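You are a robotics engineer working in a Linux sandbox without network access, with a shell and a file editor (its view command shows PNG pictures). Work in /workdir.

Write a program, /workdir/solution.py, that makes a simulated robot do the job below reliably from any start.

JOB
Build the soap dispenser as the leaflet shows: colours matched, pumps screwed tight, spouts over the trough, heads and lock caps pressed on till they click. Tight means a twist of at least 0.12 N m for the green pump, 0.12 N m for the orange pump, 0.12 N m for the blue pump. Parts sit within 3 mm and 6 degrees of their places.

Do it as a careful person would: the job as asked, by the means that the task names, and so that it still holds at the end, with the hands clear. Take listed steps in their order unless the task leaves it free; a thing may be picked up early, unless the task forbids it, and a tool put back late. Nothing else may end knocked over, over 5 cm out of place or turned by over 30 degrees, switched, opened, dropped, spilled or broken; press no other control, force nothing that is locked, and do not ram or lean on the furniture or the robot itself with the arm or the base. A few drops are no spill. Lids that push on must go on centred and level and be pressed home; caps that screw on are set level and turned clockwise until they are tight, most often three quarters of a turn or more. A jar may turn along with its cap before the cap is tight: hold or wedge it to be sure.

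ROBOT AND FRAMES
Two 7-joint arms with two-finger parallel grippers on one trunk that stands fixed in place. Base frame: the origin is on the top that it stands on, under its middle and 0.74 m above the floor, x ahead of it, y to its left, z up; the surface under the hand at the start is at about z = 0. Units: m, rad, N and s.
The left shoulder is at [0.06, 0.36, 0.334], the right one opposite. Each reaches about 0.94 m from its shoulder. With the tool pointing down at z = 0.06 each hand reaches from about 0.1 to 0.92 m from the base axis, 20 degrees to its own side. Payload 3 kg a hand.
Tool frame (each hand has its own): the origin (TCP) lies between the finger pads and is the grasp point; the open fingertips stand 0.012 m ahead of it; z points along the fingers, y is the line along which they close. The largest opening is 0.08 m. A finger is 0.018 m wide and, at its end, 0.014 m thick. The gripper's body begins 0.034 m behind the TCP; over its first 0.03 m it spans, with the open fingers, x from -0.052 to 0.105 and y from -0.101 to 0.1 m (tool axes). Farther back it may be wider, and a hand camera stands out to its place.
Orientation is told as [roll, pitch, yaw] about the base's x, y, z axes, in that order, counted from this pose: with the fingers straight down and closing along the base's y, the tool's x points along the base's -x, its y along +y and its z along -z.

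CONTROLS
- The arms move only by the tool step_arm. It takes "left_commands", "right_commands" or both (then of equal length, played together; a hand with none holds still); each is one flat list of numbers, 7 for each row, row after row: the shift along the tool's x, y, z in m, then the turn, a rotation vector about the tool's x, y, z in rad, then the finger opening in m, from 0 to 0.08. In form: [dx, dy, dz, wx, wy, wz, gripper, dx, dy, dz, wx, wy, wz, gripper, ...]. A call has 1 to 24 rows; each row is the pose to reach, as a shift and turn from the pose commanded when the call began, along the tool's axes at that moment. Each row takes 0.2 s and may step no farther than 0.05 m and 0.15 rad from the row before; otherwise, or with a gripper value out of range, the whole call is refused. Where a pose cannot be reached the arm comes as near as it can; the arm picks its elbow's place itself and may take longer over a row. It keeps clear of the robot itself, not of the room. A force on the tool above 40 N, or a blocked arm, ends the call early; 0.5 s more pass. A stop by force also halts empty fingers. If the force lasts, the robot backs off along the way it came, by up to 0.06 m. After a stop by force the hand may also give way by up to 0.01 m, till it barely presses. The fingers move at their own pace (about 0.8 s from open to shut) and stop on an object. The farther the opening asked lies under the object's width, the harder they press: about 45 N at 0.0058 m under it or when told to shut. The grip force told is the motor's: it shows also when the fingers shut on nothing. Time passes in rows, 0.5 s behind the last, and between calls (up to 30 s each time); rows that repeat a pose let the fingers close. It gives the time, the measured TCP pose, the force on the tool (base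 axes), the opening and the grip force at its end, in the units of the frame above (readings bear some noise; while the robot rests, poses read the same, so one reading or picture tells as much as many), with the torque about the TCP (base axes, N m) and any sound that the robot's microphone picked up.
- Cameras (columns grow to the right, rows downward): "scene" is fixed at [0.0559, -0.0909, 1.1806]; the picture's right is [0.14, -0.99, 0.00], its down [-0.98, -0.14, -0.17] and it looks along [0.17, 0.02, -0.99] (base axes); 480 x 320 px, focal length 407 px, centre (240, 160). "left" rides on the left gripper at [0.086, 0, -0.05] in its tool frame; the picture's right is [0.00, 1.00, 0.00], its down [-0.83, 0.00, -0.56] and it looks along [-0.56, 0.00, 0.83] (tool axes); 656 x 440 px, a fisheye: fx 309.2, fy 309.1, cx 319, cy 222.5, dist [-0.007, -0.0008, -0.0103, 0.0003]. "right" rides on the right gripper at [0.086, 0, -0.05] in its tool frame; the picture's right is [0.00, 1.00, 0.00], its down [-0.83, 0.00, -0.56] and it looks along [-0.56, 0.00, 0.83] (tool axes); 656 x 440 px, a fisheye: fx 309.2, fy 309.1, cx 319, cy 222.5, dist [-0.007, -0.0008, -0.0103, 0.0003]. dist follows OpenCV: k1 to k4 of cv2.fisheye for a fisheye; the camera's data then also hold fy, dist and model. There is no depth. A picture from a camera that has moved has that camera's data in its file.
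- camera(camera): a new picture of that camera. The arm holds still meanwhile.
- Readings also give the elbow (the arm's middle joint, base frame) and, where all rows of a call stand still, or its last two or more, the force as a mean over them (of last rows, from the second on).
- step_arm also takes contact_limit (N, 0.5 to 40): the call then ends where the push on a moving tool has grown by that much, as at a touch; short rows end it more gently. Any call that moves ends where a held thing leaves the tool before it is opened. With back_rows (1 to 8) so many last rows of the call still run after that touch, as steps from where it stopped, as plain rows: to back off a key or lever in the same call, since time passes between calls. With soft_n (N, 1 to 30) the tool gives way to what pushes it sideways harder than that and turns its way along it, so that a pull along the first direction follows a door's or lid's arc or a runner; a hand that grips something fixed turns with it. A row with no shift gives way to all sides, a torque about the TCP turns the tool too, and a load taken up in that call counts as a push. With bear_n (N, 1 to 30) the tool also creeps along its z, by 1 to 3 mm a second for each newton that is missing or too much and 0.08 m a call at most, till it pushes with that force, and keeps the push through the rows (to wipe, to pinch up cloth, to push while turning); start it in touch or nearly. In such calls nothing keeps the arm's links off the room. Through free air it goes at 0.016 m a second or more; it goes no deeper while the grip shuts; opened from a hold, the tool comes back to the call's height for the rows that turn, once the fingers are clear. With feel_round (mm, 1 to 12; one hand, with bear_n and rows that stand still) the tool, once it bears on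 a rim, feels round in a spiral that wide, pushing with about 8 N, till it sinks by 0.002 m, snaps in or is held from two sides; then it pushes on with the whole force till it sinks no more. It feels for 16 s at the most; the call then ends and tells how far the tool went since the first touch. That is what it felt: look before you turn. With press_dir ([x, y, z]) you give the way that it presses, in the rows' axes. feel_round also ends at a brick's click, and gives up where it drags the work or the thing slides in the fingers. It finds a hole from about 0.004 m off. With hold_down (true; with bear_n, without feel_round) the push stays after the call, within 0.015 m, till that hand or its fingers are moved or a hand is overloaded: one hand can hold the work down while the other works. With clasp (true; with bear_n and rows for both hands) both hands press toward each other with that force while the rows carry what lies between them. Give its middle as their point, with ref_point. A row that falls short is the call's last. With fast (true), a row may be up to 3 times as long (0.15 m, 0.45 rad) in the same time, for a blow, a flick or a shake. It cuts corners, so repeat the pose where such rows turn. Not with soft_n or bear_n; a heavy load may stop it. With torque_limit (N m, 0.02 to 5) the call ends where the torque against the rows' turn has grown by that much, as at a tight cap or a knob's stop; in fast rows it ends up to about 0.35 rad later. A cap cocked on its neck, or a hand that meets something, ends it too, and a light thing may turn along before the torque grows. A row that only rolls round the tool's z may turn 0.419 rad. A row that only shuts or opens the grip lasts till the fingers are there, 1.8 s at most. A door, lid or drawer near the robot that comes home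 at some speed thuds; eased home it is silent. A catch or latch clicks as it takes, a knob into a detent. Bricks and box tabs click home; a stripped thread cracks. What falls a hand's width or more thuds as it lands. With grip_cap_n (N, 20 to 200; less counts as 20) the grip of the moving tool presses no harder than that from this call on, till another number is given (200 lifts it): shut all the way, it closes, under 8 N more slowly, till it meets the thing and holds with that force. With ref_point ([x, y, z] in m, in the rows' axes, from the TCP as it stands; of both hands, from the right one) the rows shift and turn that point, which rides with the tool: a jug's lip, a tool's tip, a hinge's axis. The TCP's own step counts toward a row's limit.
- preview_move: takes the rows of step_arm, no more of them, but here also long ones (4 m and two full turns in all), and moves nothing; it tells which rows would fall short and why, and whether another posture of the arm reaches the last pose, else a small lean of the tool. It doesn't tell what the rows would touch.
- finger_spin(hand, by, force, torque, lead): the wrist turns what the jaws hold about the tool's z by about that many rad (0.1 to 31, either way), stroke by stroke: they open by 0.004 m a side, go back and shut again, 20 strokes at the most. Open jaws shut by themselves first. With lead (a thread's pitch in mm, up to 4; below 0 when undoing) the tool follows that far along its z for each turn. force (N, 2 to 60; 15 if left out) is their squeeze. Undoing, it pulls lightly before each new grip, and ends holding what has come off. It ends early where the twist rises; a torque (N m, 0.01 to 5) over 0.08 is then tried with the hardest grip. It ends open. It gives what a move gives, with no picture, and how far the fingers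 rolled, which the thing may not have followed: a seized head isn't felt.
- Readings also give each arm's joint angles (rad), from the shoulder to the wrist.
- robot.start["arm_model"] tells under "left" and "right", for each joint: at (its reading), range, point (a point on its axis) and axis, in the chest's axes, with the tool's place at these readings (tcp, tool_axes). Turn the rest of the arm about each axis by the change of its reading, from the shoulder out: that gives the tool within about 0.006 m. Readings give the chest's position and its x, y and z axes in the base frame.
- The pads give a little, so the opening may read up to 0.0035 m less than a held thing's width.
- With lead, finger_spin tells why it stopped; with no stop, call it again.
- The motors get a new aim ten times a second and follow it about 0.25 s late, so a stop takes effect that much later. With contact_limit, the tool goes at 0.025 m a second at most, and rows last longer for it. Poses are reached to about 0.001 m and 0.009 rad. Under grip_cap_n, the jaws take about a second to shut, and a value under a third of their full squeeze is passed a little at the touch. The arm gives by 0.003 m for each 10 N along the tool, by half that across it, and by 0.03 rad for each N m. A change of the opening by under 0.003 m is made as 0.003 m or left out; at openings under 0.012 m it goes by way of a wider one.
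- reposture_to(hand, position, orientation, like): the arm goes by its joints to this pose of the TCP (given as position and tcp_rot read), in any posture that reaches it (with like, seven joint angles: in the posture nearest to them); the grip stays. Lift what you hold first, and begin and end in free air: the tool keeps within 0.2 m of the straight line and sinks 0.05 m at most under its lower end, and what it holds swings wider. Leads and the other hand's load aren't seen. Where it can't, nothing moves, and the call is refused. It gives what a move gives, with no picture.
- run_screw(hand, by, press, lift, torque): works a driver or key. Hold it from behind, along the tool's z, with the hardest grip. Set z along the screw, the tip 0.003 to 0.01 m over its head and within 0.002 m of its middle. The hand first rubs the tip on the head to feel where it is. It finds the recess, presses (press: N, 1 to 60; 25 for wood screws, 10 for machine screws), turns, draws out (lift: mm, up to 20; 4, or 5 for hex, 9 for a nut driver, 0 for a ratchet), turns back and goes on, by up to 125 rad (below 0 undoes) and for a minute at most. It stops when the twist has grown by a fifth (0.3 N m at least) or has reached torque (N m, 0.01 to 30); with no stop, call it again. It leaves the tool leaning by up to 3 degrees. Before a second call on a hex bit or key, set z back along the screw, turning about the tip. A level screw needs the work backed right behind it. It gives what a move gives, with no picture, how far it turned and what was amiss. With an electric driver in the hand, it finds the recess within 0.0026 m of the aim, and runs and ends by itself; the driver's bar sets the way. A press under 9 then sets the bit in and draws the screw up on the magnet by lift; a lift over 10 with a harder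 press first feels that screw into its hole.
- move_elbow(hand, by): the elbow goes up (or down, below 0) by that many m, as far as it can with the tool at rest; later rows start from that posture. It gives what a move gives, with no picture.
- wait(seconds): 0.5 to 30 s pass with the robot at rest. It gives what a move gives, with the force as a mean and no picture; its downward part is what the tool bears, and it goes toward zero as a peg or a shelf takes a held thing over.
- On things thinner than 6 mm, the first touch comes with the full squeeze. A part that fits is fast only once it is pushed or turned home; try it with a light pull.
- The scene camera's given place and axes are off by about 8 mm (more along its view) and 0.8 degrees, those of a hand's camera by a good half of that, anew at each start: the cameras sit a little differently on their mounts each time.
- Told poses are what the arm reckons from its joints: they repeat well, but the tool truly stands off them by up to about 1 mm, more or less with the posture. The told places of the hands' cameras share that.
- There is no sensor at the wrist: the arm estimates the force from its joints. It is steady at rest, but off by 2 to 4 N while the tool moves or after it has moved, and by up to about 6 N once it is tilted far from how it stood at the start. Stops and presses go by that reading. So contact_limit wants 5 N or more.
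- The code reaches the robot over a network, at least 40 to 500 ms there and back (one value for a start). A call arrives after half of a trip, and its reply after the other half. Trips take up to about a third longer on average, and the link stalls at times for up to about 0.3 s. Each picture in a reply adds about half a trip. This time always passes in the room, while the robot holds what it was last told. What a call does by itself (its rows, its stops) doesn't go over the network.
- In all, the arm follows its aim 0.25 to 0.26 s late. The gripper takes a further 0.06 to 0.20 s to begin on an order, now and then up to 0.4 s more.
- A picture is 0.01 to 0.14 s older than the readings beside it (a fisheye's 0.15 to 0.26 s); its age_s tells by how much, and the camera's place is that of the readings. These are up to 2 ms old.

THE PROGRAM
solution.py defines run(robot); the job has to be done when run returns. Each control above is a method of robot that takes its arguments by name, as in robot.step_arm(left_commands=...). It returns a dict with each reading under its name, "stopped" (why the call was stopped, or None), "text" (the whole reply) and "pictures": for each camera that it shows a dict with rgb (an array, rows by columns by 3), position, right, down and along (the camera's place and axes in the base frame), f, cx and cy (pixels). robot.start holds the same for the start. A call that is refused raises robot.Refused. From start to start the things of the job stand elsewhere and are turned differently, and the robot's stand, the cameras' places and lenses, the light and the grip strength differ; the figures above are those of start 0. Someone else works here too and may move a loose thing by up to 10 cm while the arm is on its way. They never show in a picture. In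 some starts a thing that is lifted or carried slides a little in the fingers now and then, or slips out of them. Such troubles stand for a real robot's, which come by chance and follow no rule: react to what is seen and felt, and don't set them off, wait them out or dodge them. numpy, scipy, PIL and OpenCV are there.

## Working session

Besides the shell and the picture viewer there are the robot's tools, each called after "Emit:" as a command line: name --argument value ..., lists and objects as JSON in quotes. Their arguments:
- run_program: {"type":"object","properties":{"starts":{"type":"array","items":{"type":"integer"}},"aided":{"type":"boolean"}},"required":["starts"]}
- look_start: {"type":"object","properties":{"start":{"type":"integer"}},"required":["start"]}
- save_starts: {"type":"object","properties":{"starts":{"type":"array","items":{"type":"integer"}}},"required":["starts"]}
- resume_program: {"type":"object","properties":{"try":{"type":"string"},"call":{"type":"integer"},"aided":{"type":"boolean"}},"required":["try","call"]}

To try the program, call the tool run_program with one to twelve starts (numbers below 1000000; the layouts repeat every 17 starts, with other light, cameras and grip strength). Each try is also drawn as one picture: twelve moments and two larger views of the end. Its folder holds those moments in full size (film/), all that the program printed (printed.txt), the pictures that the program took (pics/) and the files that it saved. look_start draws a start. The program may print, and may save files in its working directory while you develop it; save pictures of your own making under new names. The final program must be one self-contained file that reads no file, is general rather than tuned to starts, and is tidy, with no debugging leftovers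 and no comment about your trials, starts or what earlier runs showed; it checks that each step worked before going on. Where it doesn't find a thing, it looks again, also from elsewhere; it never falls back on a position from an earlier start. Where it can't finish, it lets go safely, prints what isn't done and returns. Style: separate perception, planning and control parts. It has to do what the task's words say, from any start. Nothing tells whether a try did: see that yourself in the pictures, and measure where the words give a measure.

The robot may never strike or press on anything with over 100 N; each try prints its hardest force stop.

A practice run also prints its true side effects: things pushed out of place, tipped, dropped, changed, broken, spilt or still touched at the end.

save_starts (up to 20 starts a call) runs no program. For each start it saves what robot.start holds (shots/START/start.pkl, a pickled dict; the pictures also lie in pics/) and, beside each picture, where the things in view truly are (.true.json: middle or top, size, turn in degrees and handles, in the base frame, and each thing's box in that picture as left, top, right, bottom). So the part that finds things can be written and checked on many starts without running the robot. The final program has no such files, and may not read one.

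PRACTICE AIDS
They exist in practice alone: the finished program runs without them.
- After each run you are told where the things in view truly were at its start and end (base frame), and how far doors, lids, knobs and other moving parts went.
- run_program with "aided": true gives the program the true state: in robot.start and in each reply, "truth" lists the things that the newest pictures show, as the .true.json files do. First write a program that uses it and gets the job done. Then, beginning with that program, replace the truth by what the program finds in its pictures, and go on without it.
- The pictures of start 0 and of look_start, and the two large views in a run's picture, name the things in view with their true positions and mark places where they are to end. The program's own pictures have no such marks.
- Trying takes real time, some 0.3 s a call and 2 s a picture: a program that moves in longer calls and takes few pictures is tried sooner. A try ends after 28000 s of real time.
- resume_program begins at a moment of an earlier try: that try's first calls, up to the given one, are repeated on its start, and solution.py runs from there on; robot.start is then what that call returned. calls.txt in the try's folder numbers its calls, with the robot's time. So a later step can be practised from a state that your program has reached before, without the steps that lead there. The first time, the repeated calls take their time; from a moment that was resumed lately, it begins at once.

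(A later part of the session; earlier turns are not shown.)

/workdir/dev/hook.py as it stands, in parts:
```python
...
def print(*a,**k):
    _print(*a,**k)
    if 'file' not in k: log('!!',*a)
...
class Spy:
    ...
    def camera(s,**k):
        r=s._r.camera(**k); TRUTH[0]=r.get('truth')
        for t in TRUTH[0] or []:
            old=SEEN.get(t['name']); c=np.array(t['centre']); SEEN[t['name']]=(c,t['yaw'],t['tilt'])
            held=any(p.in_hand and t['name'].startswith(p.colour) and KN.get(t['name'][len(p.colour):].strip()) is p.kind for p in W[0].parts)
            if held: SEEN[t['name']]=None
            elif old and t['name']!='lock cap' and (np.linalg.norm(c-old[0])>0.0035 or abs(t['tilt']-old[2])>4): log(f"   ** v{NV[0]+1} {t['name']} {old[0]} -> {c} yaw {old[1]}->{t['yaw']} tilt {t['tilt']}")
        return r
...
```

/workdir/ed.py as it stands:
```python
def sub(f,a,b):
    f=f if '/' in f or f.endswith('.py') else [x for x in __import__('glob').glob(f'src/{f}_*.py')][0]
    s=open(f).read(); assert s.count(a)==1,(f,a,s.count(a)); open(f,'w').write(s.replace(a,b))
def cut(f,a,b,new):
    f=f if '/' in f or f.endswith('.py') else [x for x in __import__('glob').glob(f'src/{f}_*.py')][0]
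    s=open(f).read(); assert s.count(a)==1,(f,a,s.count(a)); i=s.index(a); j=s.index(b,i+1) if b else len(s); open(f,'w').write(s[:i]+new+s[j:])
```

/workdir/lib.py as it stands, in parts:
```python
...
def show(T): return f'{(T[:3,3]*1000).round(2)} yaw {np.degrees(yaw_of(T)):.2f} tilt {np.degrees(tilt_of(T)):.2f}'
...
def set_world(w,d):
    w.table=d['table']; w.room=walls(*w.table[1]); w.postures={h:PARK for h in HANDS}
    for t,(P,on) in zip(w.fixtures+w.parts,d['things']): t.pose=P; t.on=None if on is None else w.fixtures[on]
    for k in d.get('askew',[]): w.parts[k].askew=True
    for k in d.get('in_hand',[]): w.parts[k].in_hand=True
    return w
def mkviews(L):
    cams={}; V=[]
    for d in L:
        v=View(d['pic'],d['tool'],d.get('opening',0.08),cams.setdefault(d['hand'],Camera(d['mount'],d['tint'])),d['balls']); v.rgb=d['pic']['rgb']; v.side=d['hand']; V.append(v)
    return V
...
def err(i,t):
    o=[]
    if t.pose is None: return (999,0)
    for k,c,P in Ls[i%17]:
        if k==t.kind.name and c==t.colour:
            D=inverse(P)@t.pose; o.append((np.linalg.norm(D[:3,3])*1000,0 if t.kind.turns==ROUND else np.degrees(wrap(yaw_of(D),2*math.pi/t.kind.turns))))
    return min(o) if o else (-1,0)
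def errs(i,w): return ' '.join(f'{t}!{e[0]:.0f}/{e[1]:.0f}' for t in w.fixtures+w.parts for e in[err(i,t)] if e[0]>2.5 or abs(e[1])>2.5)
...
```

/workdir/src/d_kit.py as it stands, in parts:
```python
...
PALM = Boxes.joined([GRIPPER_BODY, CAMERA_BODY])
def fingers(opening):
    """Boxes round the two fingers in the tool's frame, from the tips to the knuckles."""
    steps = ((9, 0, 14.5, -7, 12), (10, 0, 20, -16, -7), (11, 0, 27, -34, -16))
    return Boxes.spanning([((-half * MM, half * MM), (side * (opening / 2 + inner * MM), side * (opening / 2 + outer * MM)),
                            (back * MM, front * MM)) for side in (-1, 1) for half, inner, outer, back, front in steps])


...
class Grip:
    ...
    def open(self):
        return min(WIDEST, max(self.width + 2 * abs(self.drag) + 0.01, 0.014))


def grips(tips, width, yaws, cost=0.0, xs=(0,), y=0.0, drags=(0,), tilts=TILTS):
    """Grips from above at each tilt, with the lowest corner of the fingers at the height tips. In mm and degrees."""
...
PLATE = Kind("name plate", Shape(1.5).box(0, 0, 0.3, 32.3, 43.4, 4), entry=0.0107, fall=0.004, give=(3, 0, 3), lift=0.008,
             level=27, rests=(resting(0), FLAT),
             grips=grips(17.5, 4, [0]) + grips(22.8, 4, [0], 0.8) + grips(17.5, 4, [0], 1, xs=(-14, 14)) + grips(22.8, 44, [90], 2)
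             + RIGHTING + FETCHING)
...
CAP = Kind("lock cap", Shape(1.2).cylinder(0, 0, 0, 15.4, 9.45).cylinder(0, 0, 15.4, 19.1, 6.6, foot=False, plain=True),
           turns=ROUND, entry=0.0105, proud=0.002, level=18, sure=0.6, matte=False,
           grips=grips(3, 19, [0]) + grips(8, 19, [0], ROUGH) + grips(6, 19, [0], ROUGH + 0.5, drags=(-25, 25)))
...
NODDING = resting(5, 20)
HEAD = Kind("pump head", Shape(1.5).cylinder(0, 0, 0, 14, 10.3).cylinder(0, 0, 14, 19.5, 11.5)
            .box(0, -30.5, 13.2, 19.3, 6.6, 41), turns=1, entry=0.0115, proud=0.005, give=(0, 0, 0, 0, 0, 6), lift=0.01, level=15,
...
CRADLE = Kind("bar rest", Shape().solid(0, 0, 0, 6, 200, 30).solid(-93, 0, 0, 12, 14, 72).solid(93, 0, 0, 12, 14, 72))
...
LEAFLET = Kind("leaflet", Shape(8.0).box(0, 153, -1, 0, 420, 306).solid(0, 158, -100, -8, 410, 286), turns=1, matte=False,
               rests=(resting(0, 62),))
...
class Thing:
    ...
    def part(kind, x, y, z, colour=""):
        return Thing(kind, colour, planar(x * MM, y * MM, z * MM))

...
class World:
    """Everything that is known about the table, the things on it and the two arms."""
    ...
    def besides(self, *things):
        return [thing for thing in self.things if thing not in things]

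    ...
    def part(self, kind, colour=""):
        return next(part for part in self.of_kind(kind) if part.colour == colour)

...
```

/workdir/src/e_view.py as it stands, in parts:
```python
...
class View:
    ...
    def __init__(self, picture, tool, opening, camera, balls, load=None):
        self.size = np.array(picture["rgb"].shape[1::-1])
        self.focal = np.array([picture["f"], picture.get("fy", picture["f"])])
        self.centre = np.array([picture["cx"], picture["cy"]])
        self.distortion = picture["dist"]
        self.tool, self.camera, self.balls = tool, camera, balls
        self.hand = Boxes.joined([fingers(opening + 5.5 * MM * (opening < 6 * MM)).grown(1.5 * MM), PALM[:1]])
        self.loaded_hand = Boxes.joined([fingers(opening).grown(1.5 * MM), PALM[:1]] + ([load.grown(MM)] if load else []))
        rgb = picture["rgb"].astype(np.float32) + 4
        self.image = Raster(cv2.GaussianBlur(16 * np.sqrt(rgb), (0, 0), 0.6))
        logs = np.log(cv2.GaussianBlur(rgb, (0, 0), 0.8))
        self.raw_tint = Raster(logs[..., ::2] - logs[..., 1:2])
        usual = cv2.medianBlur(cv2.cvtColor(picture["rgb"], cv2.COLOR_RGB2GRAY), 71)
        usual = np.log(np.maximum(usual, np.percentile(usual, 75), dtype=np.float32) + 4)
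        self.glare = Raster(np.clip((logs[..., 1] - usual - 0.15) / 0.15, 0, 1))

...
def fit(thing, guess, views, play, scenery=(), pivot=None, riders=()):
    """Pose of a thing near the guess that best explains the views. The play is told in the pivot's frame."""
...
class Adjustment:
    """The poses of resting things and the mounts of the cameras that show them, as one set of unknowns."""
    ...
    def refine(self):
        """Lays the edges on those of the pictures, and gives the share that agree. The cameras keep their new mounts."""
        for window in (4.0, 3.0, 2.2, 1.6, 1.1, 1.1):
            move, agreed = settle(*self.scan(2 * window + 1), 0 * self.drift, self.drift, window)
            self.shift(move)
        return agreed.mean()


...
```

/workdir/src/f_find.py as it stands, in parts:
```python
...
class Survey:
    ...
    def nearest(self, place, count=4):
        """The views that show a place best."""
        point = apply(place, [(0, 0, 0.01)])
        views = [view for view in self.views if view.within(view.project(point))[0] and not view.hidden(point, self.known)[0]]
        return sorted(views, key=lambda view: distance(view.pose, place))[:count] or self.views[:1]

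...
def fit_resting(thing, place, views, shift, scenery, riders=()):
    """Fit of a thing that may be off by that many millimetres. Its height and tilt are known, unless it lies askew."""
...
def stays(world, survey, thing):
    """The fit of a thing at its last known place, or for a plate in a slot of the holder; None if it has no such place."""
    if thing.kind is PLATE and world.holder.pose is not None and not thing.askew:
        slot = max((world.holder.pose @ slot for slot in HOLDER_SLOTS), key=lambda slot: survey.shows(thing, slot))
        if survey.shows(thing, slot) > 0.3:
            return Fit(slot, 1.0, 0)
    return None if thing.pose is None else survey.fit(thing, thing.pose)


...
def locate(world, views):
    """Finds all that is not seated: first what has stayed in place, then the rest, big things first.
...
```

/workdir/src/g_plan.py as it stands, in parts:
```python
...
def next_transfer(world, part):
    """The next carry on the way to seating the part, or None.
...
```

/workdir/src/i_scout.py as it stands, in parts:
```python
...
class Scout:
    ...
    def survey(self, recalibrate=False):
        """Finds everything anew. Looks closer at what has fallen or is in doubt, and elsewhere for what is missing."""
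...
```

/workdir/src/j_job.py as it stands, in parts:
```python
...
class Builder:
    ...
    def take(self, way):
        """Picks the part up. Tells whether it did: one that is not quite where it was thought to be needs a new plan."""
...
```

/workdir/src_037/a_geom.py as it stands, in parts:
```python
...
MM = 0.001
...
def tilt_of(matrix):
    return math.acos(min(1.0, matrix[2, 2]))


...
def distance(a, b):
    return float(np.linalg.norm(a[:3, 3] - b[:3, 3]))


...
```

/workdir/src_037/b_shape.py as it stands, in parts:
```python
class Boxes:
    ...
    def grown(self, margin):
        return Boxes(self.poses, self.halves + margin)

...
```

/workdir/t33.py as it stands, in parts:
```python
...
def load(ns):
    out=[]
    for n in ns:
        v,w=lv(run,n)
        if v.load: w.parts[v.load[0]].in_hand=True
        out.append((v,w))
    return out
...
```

```bash
cd /workdir && python - <<'EOF'
from ed import *
sub('e','fingers(opening + 5.5 * MM * (opening < 6 * MM)).grown(1.5 * MM), PALM[:1]])','fingers(max(opening, 0.0085)).grown(1.5 * MM), PALM[:1]])     # leaves a slit to see a thin load')
EOF
cat > t83.py <<'EOF'
# recalibration + locate on logged surveys: run[:n,n..]
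from lib import *
import lib
def loc(w,V):
    got={}; fa,st=lib.find_again,lib.stays
    def spy(f0):
        def spy(world,survey,thing):
            f=f0(world,survey,thing); got[thing]=f; return f
        return spy
    lib.find_again=spy(fa); lib.stays=spy(st); t0=time.time(); doubt=locate(w,V); lib.find_again=fa; lib.stays=st
    return doubt,f'{len(V)} {time.time()-t0:.0f}s '+' '.join(f"{t.kind.name.split()[-1][:4]}{'?'*(t in doubt)}{f.support*100 if f else -1:.0f}" for t,f in got.items())
for run in sys.argv[1:]:
    run,_,ns=run.partition(':'); i=int(run.split('start')[1])
    d=pickle.load(open(f'runs/{run}/locate1.pkl','rb')); w=set_world(World(),d['after']); V=mkviews(d['views'])
    e0=np.median([err(i,t)[0] for t in w.parts]); t0=time.time()
    marks=[t for t in w.things if t.kind not in (LEAFLET,CRADLE,PLATE,CAP)]
    A=Adjustment(marks,V,w.besides(*marks)); r=A.refine(); t1=time.time()-t0
    doubt,s=loc(w,V)
    print(run,f'{t1:.0f}s {r:.2f} err {e0:.1f}->{np.median([err(i,t)[0] for t in w.parts]):.1f}',s,'|',errs(i,w),flush=True)
    M={v.side:v.camera.mount for v in V}
    for n in filter(None,ns.split(',')):
        d=pickle.load(open(f'runs/{run}/locate{n}.pkl','rb')); w=set_world(World(),d['before']); V=mkviews([dict(v,mount=M[v['hand']]) for v in d['views']])
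        doubt,s=loc(w,V); print('   ',n,s,'moved',[f'{t} {distance(t.pose,P)*1000:.0f} tilt{np.degrees(tilt_of(t.pose)):.0f}' for t,(P,_) in zip(w.fixtures+w.parts,d['before']['things']) if distance(t.pose,P)>0.006],flush=True)
EOF
grep -h "^locate" runs/037_start5[1-9]/log.txt runs/037_start6*/log.txt | wc -l; for s in 51 52 53 54 55 56 57 58 59 60 61 62; do echo $s $(grep "^locate" runs/037_start$s/log.txt | grep -v "doubt \[\] moved \[\]" | sed 's/\[[-0-9. |]*\]//g; s/locate //; s/name //g; s/pump head/head/g' | tr -d "'" | head -8 | tr '\n' ';' | cut -c1-420); done
```

```text
133
51 1 14 doubt [orange bottle] moved [leaflet];2 16 doubt [orange bottle] moved ;6 18 doubt moved [lock bar];8 14 doubt moved [lock cap, lock cap];10 14 doubt moved [lock cap];
52 1 14 doubt [orange bottle, green pump, orange pump] moved [leaflet];2 20 doubt [orange bottle, blue bottle, lock cap] moved ;
53 2 18 doubt moved [orange bottle];3 14 doubt moved [pump rack, head board, green head];
54 1 14 doubt [orange bottle] moved [leaflet];3 14 doubt [orange bottle, lock cap] moved ;4 18 doubt moved [lock cap];5 18 doubt [orange bottle, lock cap] moved [lock cap];6 22 doubt moved [lock cap, lock cap];7 14 doubt [orange bottle] moved [lock cap];8 16 doubt [orange bottle, blue plate] moved [plate holder, head board, blue plate];9 24 doubt [lock cap] moved [blue plate, lock cap];
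55 1 14 doubt [blue bottle, lock cap] moved [leaflet];2 18 doubt [orange bottle] moved ;3 22 doubt [lock cap] moved ;4 14 doubt [lock cap] moved [lock bar];5 16 doubt [lock cap] moved ;6 20 doubt [stand] moved [lock cap, lock cap];
56 1 14 doubt [green bottle, orange bottle, blue bottle, green pump, orange pump, blue pump, green head, orange head, blue head, lock cap] moved ;2 34 doubt [orange bottle, lock cap, lock cap] moved ;
57 2 14 doubt [blue pump] moved [plate holder];
58 2 18 doubt moved [blue plate];
59 1 14 doubt moved [leaflet];2 18 doubt [stand] moved [lock bar];3 20 doubt [stand] moved ;4 22 doubt [stand] moved ;5 18 doubt [stand, blue pump] moved ;6 22 doubt [stand] moved ;7 24 doubt [stand] moved ;8 18 doubt [stand] moved [lock cap];
60 1 14 doubt [orange pump, blue pump] moved [leaflet];3 18 doubt moved [green plate];5 18 doubt [orange bottle] moved [green plate];7 14 doubt [orange bottle] moved ;8 16 doubt [orange bottle] moved [lock cap, lock cap];10 18 doubt moved [green plate];11 14 doubt [orange bottle] moved ;13 18 doubt moved [blue plate, lock cap];
61 1 14 doubt moved [leaflet];
62 3 14 doubt [orange bottle] moved ;4 16 doubt [orange bottle] moved ;5 20 doubt [orange bottle] moved ;11 14 doubt moved [trough];12 14 doubt moved [orange head];
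```

```bash
cd /workdir && export OMP_NUM_THREADS=1 OPENBLAS_NUM_THREADS=1; (python t83.py 037_start51:8 037_start52:2 037_start54:3,7,8 037_start55:4,6 037_start62:3 > /tmp/a.out 2>&1 &) ; python t83.py 037_start56:2 037_start57:2 037_start59:2,5 037_start60:7,8,13 > /tmp/b.out 2>&1; sleep 20; cat /tmp/a.out /tmp/b.out
```

```text
037_start51 4s 0.75 err 1.0->0.5 14 13s stan78 bar81 bott67 bott46 bott65 pump69 pump66 pump65 trou75 rack83 hold82 boar79 plat100 plat100 plat100 head62 head76 head60 cap79 cap72 | stand!88/3 lock cap!249/0 blue pump head!3/-2
    8 14 12s stan61 bar93 pump78 pump68 pump68 rack78 hold80 boar75 head65 head73 head54 cap66 cap76 moved []
037_start52 4s 0.72 err 0.9->0.8 14 18s stan78 bar83 bott58 bott39 bott57 pump62 pump70 pump60 trou80 rack78 hold84 boar78 plat100 plat100 plat100 head79 head52 head78 cap69 cap71 | orange bottle!1/3 lock cap!344/0
    2 20 18s stan80 bar80 bott56 bott41 bott53 pump60 pump68 pump59 trou77 rack90 hold86 boar71 plat100 plat100 plat100 head72 head49 head67 cap71 cap70 moved []
037_start54 4s 0.75 err 0.7->0.7 14 7s stan77 bar77 bott68 bott56 bott63 pump67 pump67 pump71 trou81 rack81 hold91 boar80 plat100 plat100 plat100 head78 head57 head76 cap73 cap69 | lock cap!377/0
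    3 14 11s stan76 bar78 bott66 bott46 bott65 pump70 pump64 pump66 trou96 rack78 hold86 boar80 plat100 plat100 plat100 head74 head60 head76 cap76 cap75 moved []
    7 14 11s stan73 bar75 bott65 bott44 bott62 pump72 pump69 pump69 trou88 rack79 hold85 boar78 plat100 head78 head59 head73 cap75 cap77 moved []
    8 16 7s stan73 bar81 bott66 bott48 bott64 pump72 pump69 pump69 trou92 rack81 hold83 boar78 plat100 head78 head59 head73 cap76 cap90 moved []
037_start55 4s 0.74 err 0.5->0.7 14 6s stan81 bar84 bott67 bott53 bott51 pump75 pump68 pump64 trou83 rack73 hold92 boar79 plat100 plat100 plat100 head74 head72 head70 cap76 cap79 | lock cap!319/0
    4 14 10s stan57 bar89 pump74 pump60 pump60 rack72 hold85 boar81 head72 head76 head69 cap71 cap66 moved ['lock bar 77 tilt0']
    6 20 12s stan59 bar89 pump74 pump63 pump61 rack74 hold88 boar71 head67 head76 head75 cap65 cap78 moved []
037_start62 4s 0.76 err 0.6->0.6 14 13s stan86 bar87 bott68 bott60 bott74 pump74 pump71 pump68 trou93 rack81 hold84 boar83 plat100 plat100 plat100 head74 head52 head69 cap84 cap79 | lock cap!68/0 orange pump head!3/-1
    3 14 6s stan78 bar85 bott57 bott50 bott77 pump72 pump73 pump59 trou90 rack81 hold83 boar83 plat100 plat100 plat100 head69 head58 head73 cap80 cap74 moved []
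037_start56 4s 0.77 err 1.8->1.2 14 7s stan88 bar79 bott60 bott47 bott66 pump74 pump73 pump70 trou73 rack88 hold87 boar79 plat100 plat100 plat100 head74 head81 head78 cap73 cap79 | lock cap!383/0
    2 34 29s stan75 bar75 bott51 bott36 bott50 pump57 pump55 pump46 trou60 rack67 hold69 boar86 plat100 plat100 plat100 head75 head61 head?44 cap78 cap63 moved []
037_start57 4s 0.81 err 0.7->0.5 14 6s stan91 bar94 bott71 bott61 bott70 pump72 pump74 pump63 trou98 rack85 hold88 boar93 plat100 plat100 plat100 head76 head69 head76 cap85 cap80 | 
    2 14 5s stan67 pump70 pump71 pump61 rack84 hold89 boar84 head80 head77 head65 cap81 cap81 moved ['plate holder 11 tilt0']
037_start59 4s 0.81 err 0.9->0.7 14 6s stan84 bar92 bott60 bott56 bott65 pump69 pump72 pump69 trou88 rack86 hold88 boar86 plat100 plat100 plat100 head77 head72 head83 cap78 cap75 | orange bottle!1/3 lock cap!456/0
    2 18 35s stan?32 pump73 pump67 pump70 rack89 hold92 boar88 head76 head76 head82 cap86 cap71 bar64 moved ['lock bar 9 tilt4']
    5 18 35s stan?32 pump72 pump67 pump64 rack82 hold90 boar88 head81 head78 head71 cap74 cap77 bar63 moved []
037_start60 4s 0.76 err 0.9->1.1 14 7s stan84 bar83 bott70 bott51 bott72 pump69 pump64 pump59 trou94 rack78 hold74 boar82 plat100 plat100 plat100 head73 head70 head76 cap83 cap73 | lock cap!312/0
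    7 14 6s stan74 bar94 bott59 bott47 bott51 pump79 pump67 pump64 trou81 rack76 hold75 boar82 plat82 plat100 plat100 head69 head74 head82 cap79 cap76 moved []
    8 16 7s stan84 bar94 bott59 bott50 bott50 pump79 pump67 pump64 trou81 rack76 hold83 boar88 plat82 plat100 plat100 head67 head74 head80 cap81 cap78 moved []
    13 18 13s stan72 bar91 bott62 bott55 bott69 pump64 pump67 pump63 trou88 rack76 hold73 boar90 head73 head57 head75 cap74 cap66 plat76 moved ['blue name plate 29 tilt88']
```

```bash
cd /workdir && python - <<'EOF'
from ed import *
sub('f','''    return None if thing.pose is None else survey.fit(thing, thing.pose)
''','''    if thing.pose is None:
        return None
    riders = world.seated if thing is world.stand else []
    return fit_resting(thing, thing.pose, survey.nearest(thing.pose), 3, world.besides(thing, *riders), riders)
''')
EOF
cat > t84.py <<'EOF'
# plans from the world after a logged locate: run:n:part
from lib import *
for a in sys.argv[1:]:
    run,n,k=a.split(':'); d=pickle.load(open(f'runs/{run}/locate{n}.pkl','rb')); w=set_world(World(),d['after']); p=w.parts[int(k)]; out=[]; t=time.time()
    print(a,p,show(p.pose),p.askew,end=' ')
    for _ in range(5):
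        T=next_transfer(w,p)
        if not T: out.append('NONE'); break
        g=T.part.kind.grips.index(T.grip) if T.grip in T.part.kind.grips else -1
        out.append(('' if T.seats else 'RELAY-')+f"{T.part}:{T.hand[0]}#{g} {T.grip.cost:.1f}+{T.take.cost:.1f}+{T.leave.cost:.1f} to {T.leave.place[:2,3].round(2)} tilt{np.degrees(tilt_of(T.leave.place)):.0f}")
        T.part.pose=T.leave.place; T.part.on=None; T.part.askew=False
        if T.seats: break
    print(' | '.join(out),round(time.time()-t),flush=True)
EOF
grep -n "^locate\|fallen" runs/037_start60/log.txt | cut -c1-150 | sed -n 1,70p | grep -v "moved \[\]"; grep "^locate" runs/037_start60/log.txt | tail -5 | cut -c1-100
```

```text
3:locate 1 14 doubt ['orange pump', 'blue pump'] moved ['leaflet[527.9 197.2 2.1|46.8 -49.3 -83.3]']
38:   fallen green name plate [399.7 531.5 2.0|31.6 -109.0 -109.0] 0.68/618 askew=False T[0.9, -0.0, 0.6] yaw-0.3 tilt90/90
39:locate 3 18 doubt [] moved ['green name plate[382.2 559.0 2.0|87.4 25.3 25.3]']
96:   fallen green name plate [453.4 449.9 2.0|72.6 -63.9 -63.9] 0.77/674 askew=False T[-0.0, -0.0, -0.5] yaw-0.3 tilt90/90
173:   fallen green name plate [489.2 438.3 2.0|34.9 106.4 106.4] 0.64/639 askew=False T[0.2, -0.0, 0.8] yaw0.3 tilt90/90
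174:locate 5 18 doubt ['orange bottle'] moved ['green name plate[508.5 464.6 2.0|86.7 -28.4 -28.4]']
334:locate 8 16 doubt ['orange bottle'] moved ['lock cap[167.4 612.1 0.0|0.0 0.0 0.0]', 'lock cap[388.3 389.4 0.0|0.0 0.0 0.0]']
335:   fallen orange bottle [174.4 225.5 0.0|0.0 0.0 48.7] 0.61/1026 askew=False T[0.0, -0.8, 0.0] yaw0.3 tilt0/0
491:   fallen green name plate [510.4 470.7 2.0|85.2 -34.1 -34.1] 0.67/661 askew=False T[-0.2, -0.0, 0.4] yaw0.6 tilt90/90
492:locate 10 18 doubt [] moved ['green name plate[488.0 447.1 2.0|40.7 101.8 101.8]']
802:   fallen blue name plate [440.1 244.2 2.0|65.4 -75.1 -75.1] 0.80/695 askew=False T[0.4, -0.0, 0.2] yaw-0.1 tilt90/90
803:locate 13 18 doubt [] moved ['blue name plate[407.9 248.6 2.0|72.8 63.4 63.4]', 'lock cap[389.3 390.4 0.0|0.0 0.0 0.0]']
818:   fallen blue name plate [586.0 -168.7 2.0|23.9 114.3 114.3] 0.73/667 askew=False T[-0.5, -0.0, 0.3] yaw0.6 tilt90/90
819:locate 14 18 doubt ['orange bottle'] moved ['blue name plate[586.0 -168.7 2.0|23.9 114.3 114.3]']
860:   fallen blue name plate [603.0 -130.2 2.0|84.9 -35.4 -35.4] 0.80/725 askew=False T[-0.1, -0.0, 0.9] yaw0.3 tilt90/90
862:locate 17 22 doubt [] moved ['lock cap[167.9 611.0 0.0|0.0 0.0 0.0]']
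904:   fallen blue name plate [580.1 -155.5 2.0|0.3 127.2 127.2] 0.78/662 askew=False T[0.2, -0.0, -0.5] yaw0.2 tilt90/90
919:   fallen blue name plate [576.7 -122.3 2.0|89.5 -11.4 -11.4] 0.83/636 askew=False T[-0.4, -0.0, 1.3] yaw0.5 tilt90/90
920:locate 19 18 doubt ['orange bottle'] moved ['blue name plate[568.5 -153.9 2.0|15.2 119.5 119.5]', 'lock cap[167.8 610.9 0.0|0.0 0.0 0.0]', 'lock c
921:locate 20 20 doubt [] moved ['lock cap[389.2 389.5 0.0|0.0 0.0 0.0]']
962:   fallen blue name plate [603.1 -130.5 2.0|84.9 -35.3 -35.3] 0.70/692 askew=False T[-0.4, -0.0, 0.6] yaw0.2 tilt90/90
963:locate 21 18 doubt ['orange bottle'] moved ['lock cap[167.8 611.3 0.0|0.0 0.0 0.0]']
1145:   fallen lock bar [411.2 219.0 5.9|3.9 -0.7 88.9] 0.84/1608 askew=True T[-0.8, -0.7, 0.2] yaw0.1 tilt177/4
1146:locate 23 18 doubt ['orange pump'] moved ['lock bar[411.2 219.0 5.9|3.9 -0.7 88.9]']
1147:   fallen lock bar [411.2 219.0 5.9|3.9 -0.7 88.9] 0.84/1608 askew=True T[-0.8, -0.7, 0.2] yaw0.1 tilt177/4
1149:   fallen lock bar [411.2 219.0 5.9|3.9 -0.7 88.9] 0.84/1608 askew=True T[-0.8, -0.7, 0.2] yaw0.1 tilt177/4
1150:   fallen blue pump [367.3 -98.3 90.0|0.0 0.0 0.0] 0.58/644 askew=False T[-0.3, -0.7, 0.6] yaw0.0 tilt0/0
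1202:   fallen lock bar [411.0 219.3 6.0|3.1 -1.5 88.9] 0.81/1302 askew=True T[-1.2, -0.9, 0.1] yaw0.1 tilt177/3
1207:   fallen lock bar [411.2 219.2 5.8|2.9 -1.6 88.9] 0.91/1494 askew=True T[-1.1, -0.8, 0.3] yaw0.1 tilt177/3
1212:   fallen lock bar [410.8 218.8 6.3|3.4 -1.4 89.0] 0.86/1574 askew=True T[-0.7, -1.1, -0.2] yaw0.0 tilt177/3
1217:   fallen lock bar [411.3 219.1 5.9|2.6 -2.0 88.9] 0.92/1651 askew=True T[-0.9, -0.7, 0.1] yaw0.1 tilt177/3
1222:   fallen lock bar [411.0 219.0 5.8|1.3 3.4 -91.0] 0.73/1503 askew=True T[0.8, 0.9, 0.2] yaw0.1 tilt177/3
1227:   fallen lock bar [411.1 219.2 5.9|3.2 -1.5 88.9] 0.86/1335 askew=True T[-1.0, -0.8, 0.2] yaw0.1 tilt177/3
1232:   fallen lock bar [411.1 219.2 5.9|3.3 -1.4 88.9] 0.85/1433 askew=True T[-1.1, -0.9, 0.2] yaw0.1 tilt177/3
locate 28 18 doubt [] moved []
locate 29 18 doubt [] moved []
locate 30 18 doubt [] moved []
locate 31 18 doubt [] moved []
locate 32 18 doubt [] moved []
```

```bash
cd /workdir && export OMP_NUM_THREADS=1 OPENBLAS_NUM_THREADS=1; (python t84.py 037_start51:6:7 037_start60:23:7 037_start59:2:7 037_start62:1:0 > /tmp/a.out 2>&1 &) ; python t84.py 037_start60:3:0 037_start60:5:0 037_start60:13:2 037_start60:14:2 037_start60:19:2 037_start58:2:2 2>&1; sleep 15; cat /tmp/a.out
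```

```text
037_start60:3:0 green name plate [382.24 559.02   2.  ] yaw 32.34 tilt 90.00 False RELAY-green name plate:l#75 4.5+1.2+0.4 to [0.46 0.45] tilt90 | RELAY-green name plate:l#45 2.2+1.4+1.5 to [0.58 0.49] tilt0 | green name plate:l#0 0.0+0.2+2.2 to [0.32 0.29] tilt0 28
037_start60:5:0 green name plate [508.52 464.6    2.  ] yaw -36.33 tilt 90.00 False RELAY-green name plate:l#69 4.5+0.5+0.4 to [0.46 0.45] tilt90 | RELAY-green name plate:l#45 2.2+1.4+0.4 to [0.38 0.73] tilt0 | green name plate:l#5 0.9+0.2+0.7 to [0.32 0.29] tilt0 25
037_start60:13:2 blue name plate [407.85 248.63   2.  ] yaw 82.11 tilt 90.00 False RELAY-blue name plate:r#54 4.0+0.3+0.4 to [ 0.58 -0.15] tilt90 | RELAY-blue name plate:r#45 2.2+0.7+0.5 to [ 0.58 -0.15] tilt0 | blue name plate:r#0 0.0+0.1+0.3 to [0.31 0.16] tilt0 20
037_start60:14:2 blue name plate [ 586.01 -168.69    2.  ] yaw 156.40 tilt 90.00 False RELAY-blue name plate:r#60 4.0+0.3+0.4 to [ 0.58 -0.15] tilt90 | RELAY-blue name plate:r#45 2.2+0.7+0.5 to [ 0.58 -0.15] tilt0 | blue name plate:r#0 0.0+0.1+0.3 to [0.31 0.16] tilt0 19
037_start60:19:2 blue name plate [ 568.52 -153.87    2.  ] yaw 165.48 tilt 90.00 False RELAY-blue name plate:r#60 4.0+0.3+0.4 to [ 0.58 -0.15] tilt90 | RELAY-blue name plate:r#45 2.2+0.7+0.5 to [ 0.58 -0.15] tilt0 | blue name plate:r#0 0.0+0.1+0.3 to [0.31 0.16] tilt0 10
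037_start58:2:2 blue name plate [318.08 157.14  15.45] yaw -93.55 tilt 88.58 True blue name plate:l#45 2.2+1.9+1.2 to [ 0.29 -0.13] tilt0 4
037_start51:6:7 lock bar [ 353.73 -172.3     0.  ] yaw 88.07 tilt 0.00 False RELAY-lock bar:l#187 6.1+0.4+0.5 to [0.5  0.21] tilt0 | lock bar:l#9 0.8+0.3+0.1 to [ 0.28 -0.2 ] tilt0 11
037_start60:23:7 lock bar [411.16 219.02   5.91] yaw 88.91 tilt 3.62 True RELAY-lock bar:l#187 6.1+0.4+0.5 to [0.46 0.57] tilt0 | lock bar:l#10 1.1+0.3+0.6 to [0.35 0.22] tilt0 3
037_start59:2:7 lock bar [ 314.4  -267.15   98.29] yaw -93.88 tilt 4.43 True lock bar:l#0 0.0+0.2+0.1 to [ 0.31 -0.27] tilt0 3
037_start62:1:0 green name plate [205.33 188.44   6.  ] yaw 80.33 tilt 0.00 False green name plate:r#2 0.3+0.4+0.3 to [0.33 0.02] tilt0 5
```

```bash
cd /workdir && wc -l src/* && cat mk.sh && cat t21.py && cat t84.py && cat t77.py
```

```text
   103 src/a_geom.py
   195 src/b_shape.py
   105 src/c_arm.py
   266 src/d_kit.py
   327 src/e_view.py
   412 src/f_find.py
   550 src/g_plan.py
   198 src/h_control.py
    98 src/i_scout.py
   320 src/j_job.py
  2574 total
#!/bin/sh
# usage: mk.sh [dev files...]
cd /workdir; { for f in src/*.py; do cat $f; printf '\n\n'; done; for f in "$@"; do cat $f; done; } > solution.py
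from lib import *
for i in map(int,sys.argv[1:]):
    w=found(i); out=[]; t=time.time()
    if i in (6,13):
        for c,P in zip(w.of_kind(CAP),[P for k,c,P in Ls[i] if k=='lock cap']): c.pose=P
    for p in w.parts:
        for k in range(4):
            T=next_transfer(w,p)
            nm=lambda p:p.kind.name.split()[-1][:4]
            if not T: out.append(nm(p)+':NONE'); break
            out.append((nm(p) if T.seats else 'RELAY-'+nm(T.part))+f":{T.hand[0]}{T.grip.cost:.1f}+{T.take.cost:.1f}+{T.leave.cost:.1f}"*bool(T.cost>2.5 or not T.seats))
            T.part.pose=T.leave.place; T.part.on=None
            if T.seats: break
        p.pose=w.goal(p); p.on=w.stand
    print(i,' '.join(out),round(time.time()-t),flush=True)
# plans from the world after a logged locate: run:n:part
from lib import *
for a in sys.argv[1:]:
    run,n,k=a.split(':'); d=pickle.load(open(f'runs/{run}/locate{n}.pkl','rb')); w=set_world(World(),d['after']); p=w.parts[int(k)]; out=[]; t=time.time()
    print(a,p,show(p.pose),p.askew,end=' ')
    for _ in range(5):
        T=next_transfer(w,p)
        if not T: out.append('NONE'); break
        g=T.part.kind.grips.index(T.grip) if T.grip in T.part.kind.grips else -1
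        out.append(('' if T.seats else 'RELAY-')+f"{T.part}:{T.hand[0]}#{g} {T.grip.cost:.1f}+{T.take.cost:.1f}+{T.leave.cost:.1f} to {T.leave.place[:2,3].round(2)} tilt{np.degrees(tilt_of(T.leave.place)):.0f}")
        T.part.pose=T.leave.place; T.part.on=None; T.part.askew=False
        if T.seats: break
    print(' | '.join(out),round(time.time()-t),flush=True)
from lib import *
v,w=lv('runs/037_start53',128)
print(show(v.tool),np.degrees(turn_of(v.tool@TOOL_DOWN)))
arm=ARMS['right']; Q=arm.postures(v.tool,400); B=v.balls[len(BALLS):,:3]
q=Q[np.argmin([np.abs(ball_centres(arm.frames(x))-B).sum() for x in Q])]; print(q)
S=Space(w,'right',w.things); boxes=hand_boxes(0.08)
print('gap at end',S.gap(boxes,[v.tool]),S.arm_gap(arm.frames(q),boxes))
for k in range(4):
    w.postures['right']=PARK
    for above in (CLUTTER,0):
        S=Space(w,'right',w.things,above); path=S.path(q,boxes)
        print(k,above,path and len(path))
        if path:
            for a,b in zip([PARK]+path,path):
                P=np.linspace(a,b,9); T=arm.tool(P); print('  ',b.round(2),(Space(w,'right',w.things).gap(boxes,T,0.05)*1000).round(),(T[:,:3,3]*1000).round().astype(int).tolist()[::4])
            break
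```

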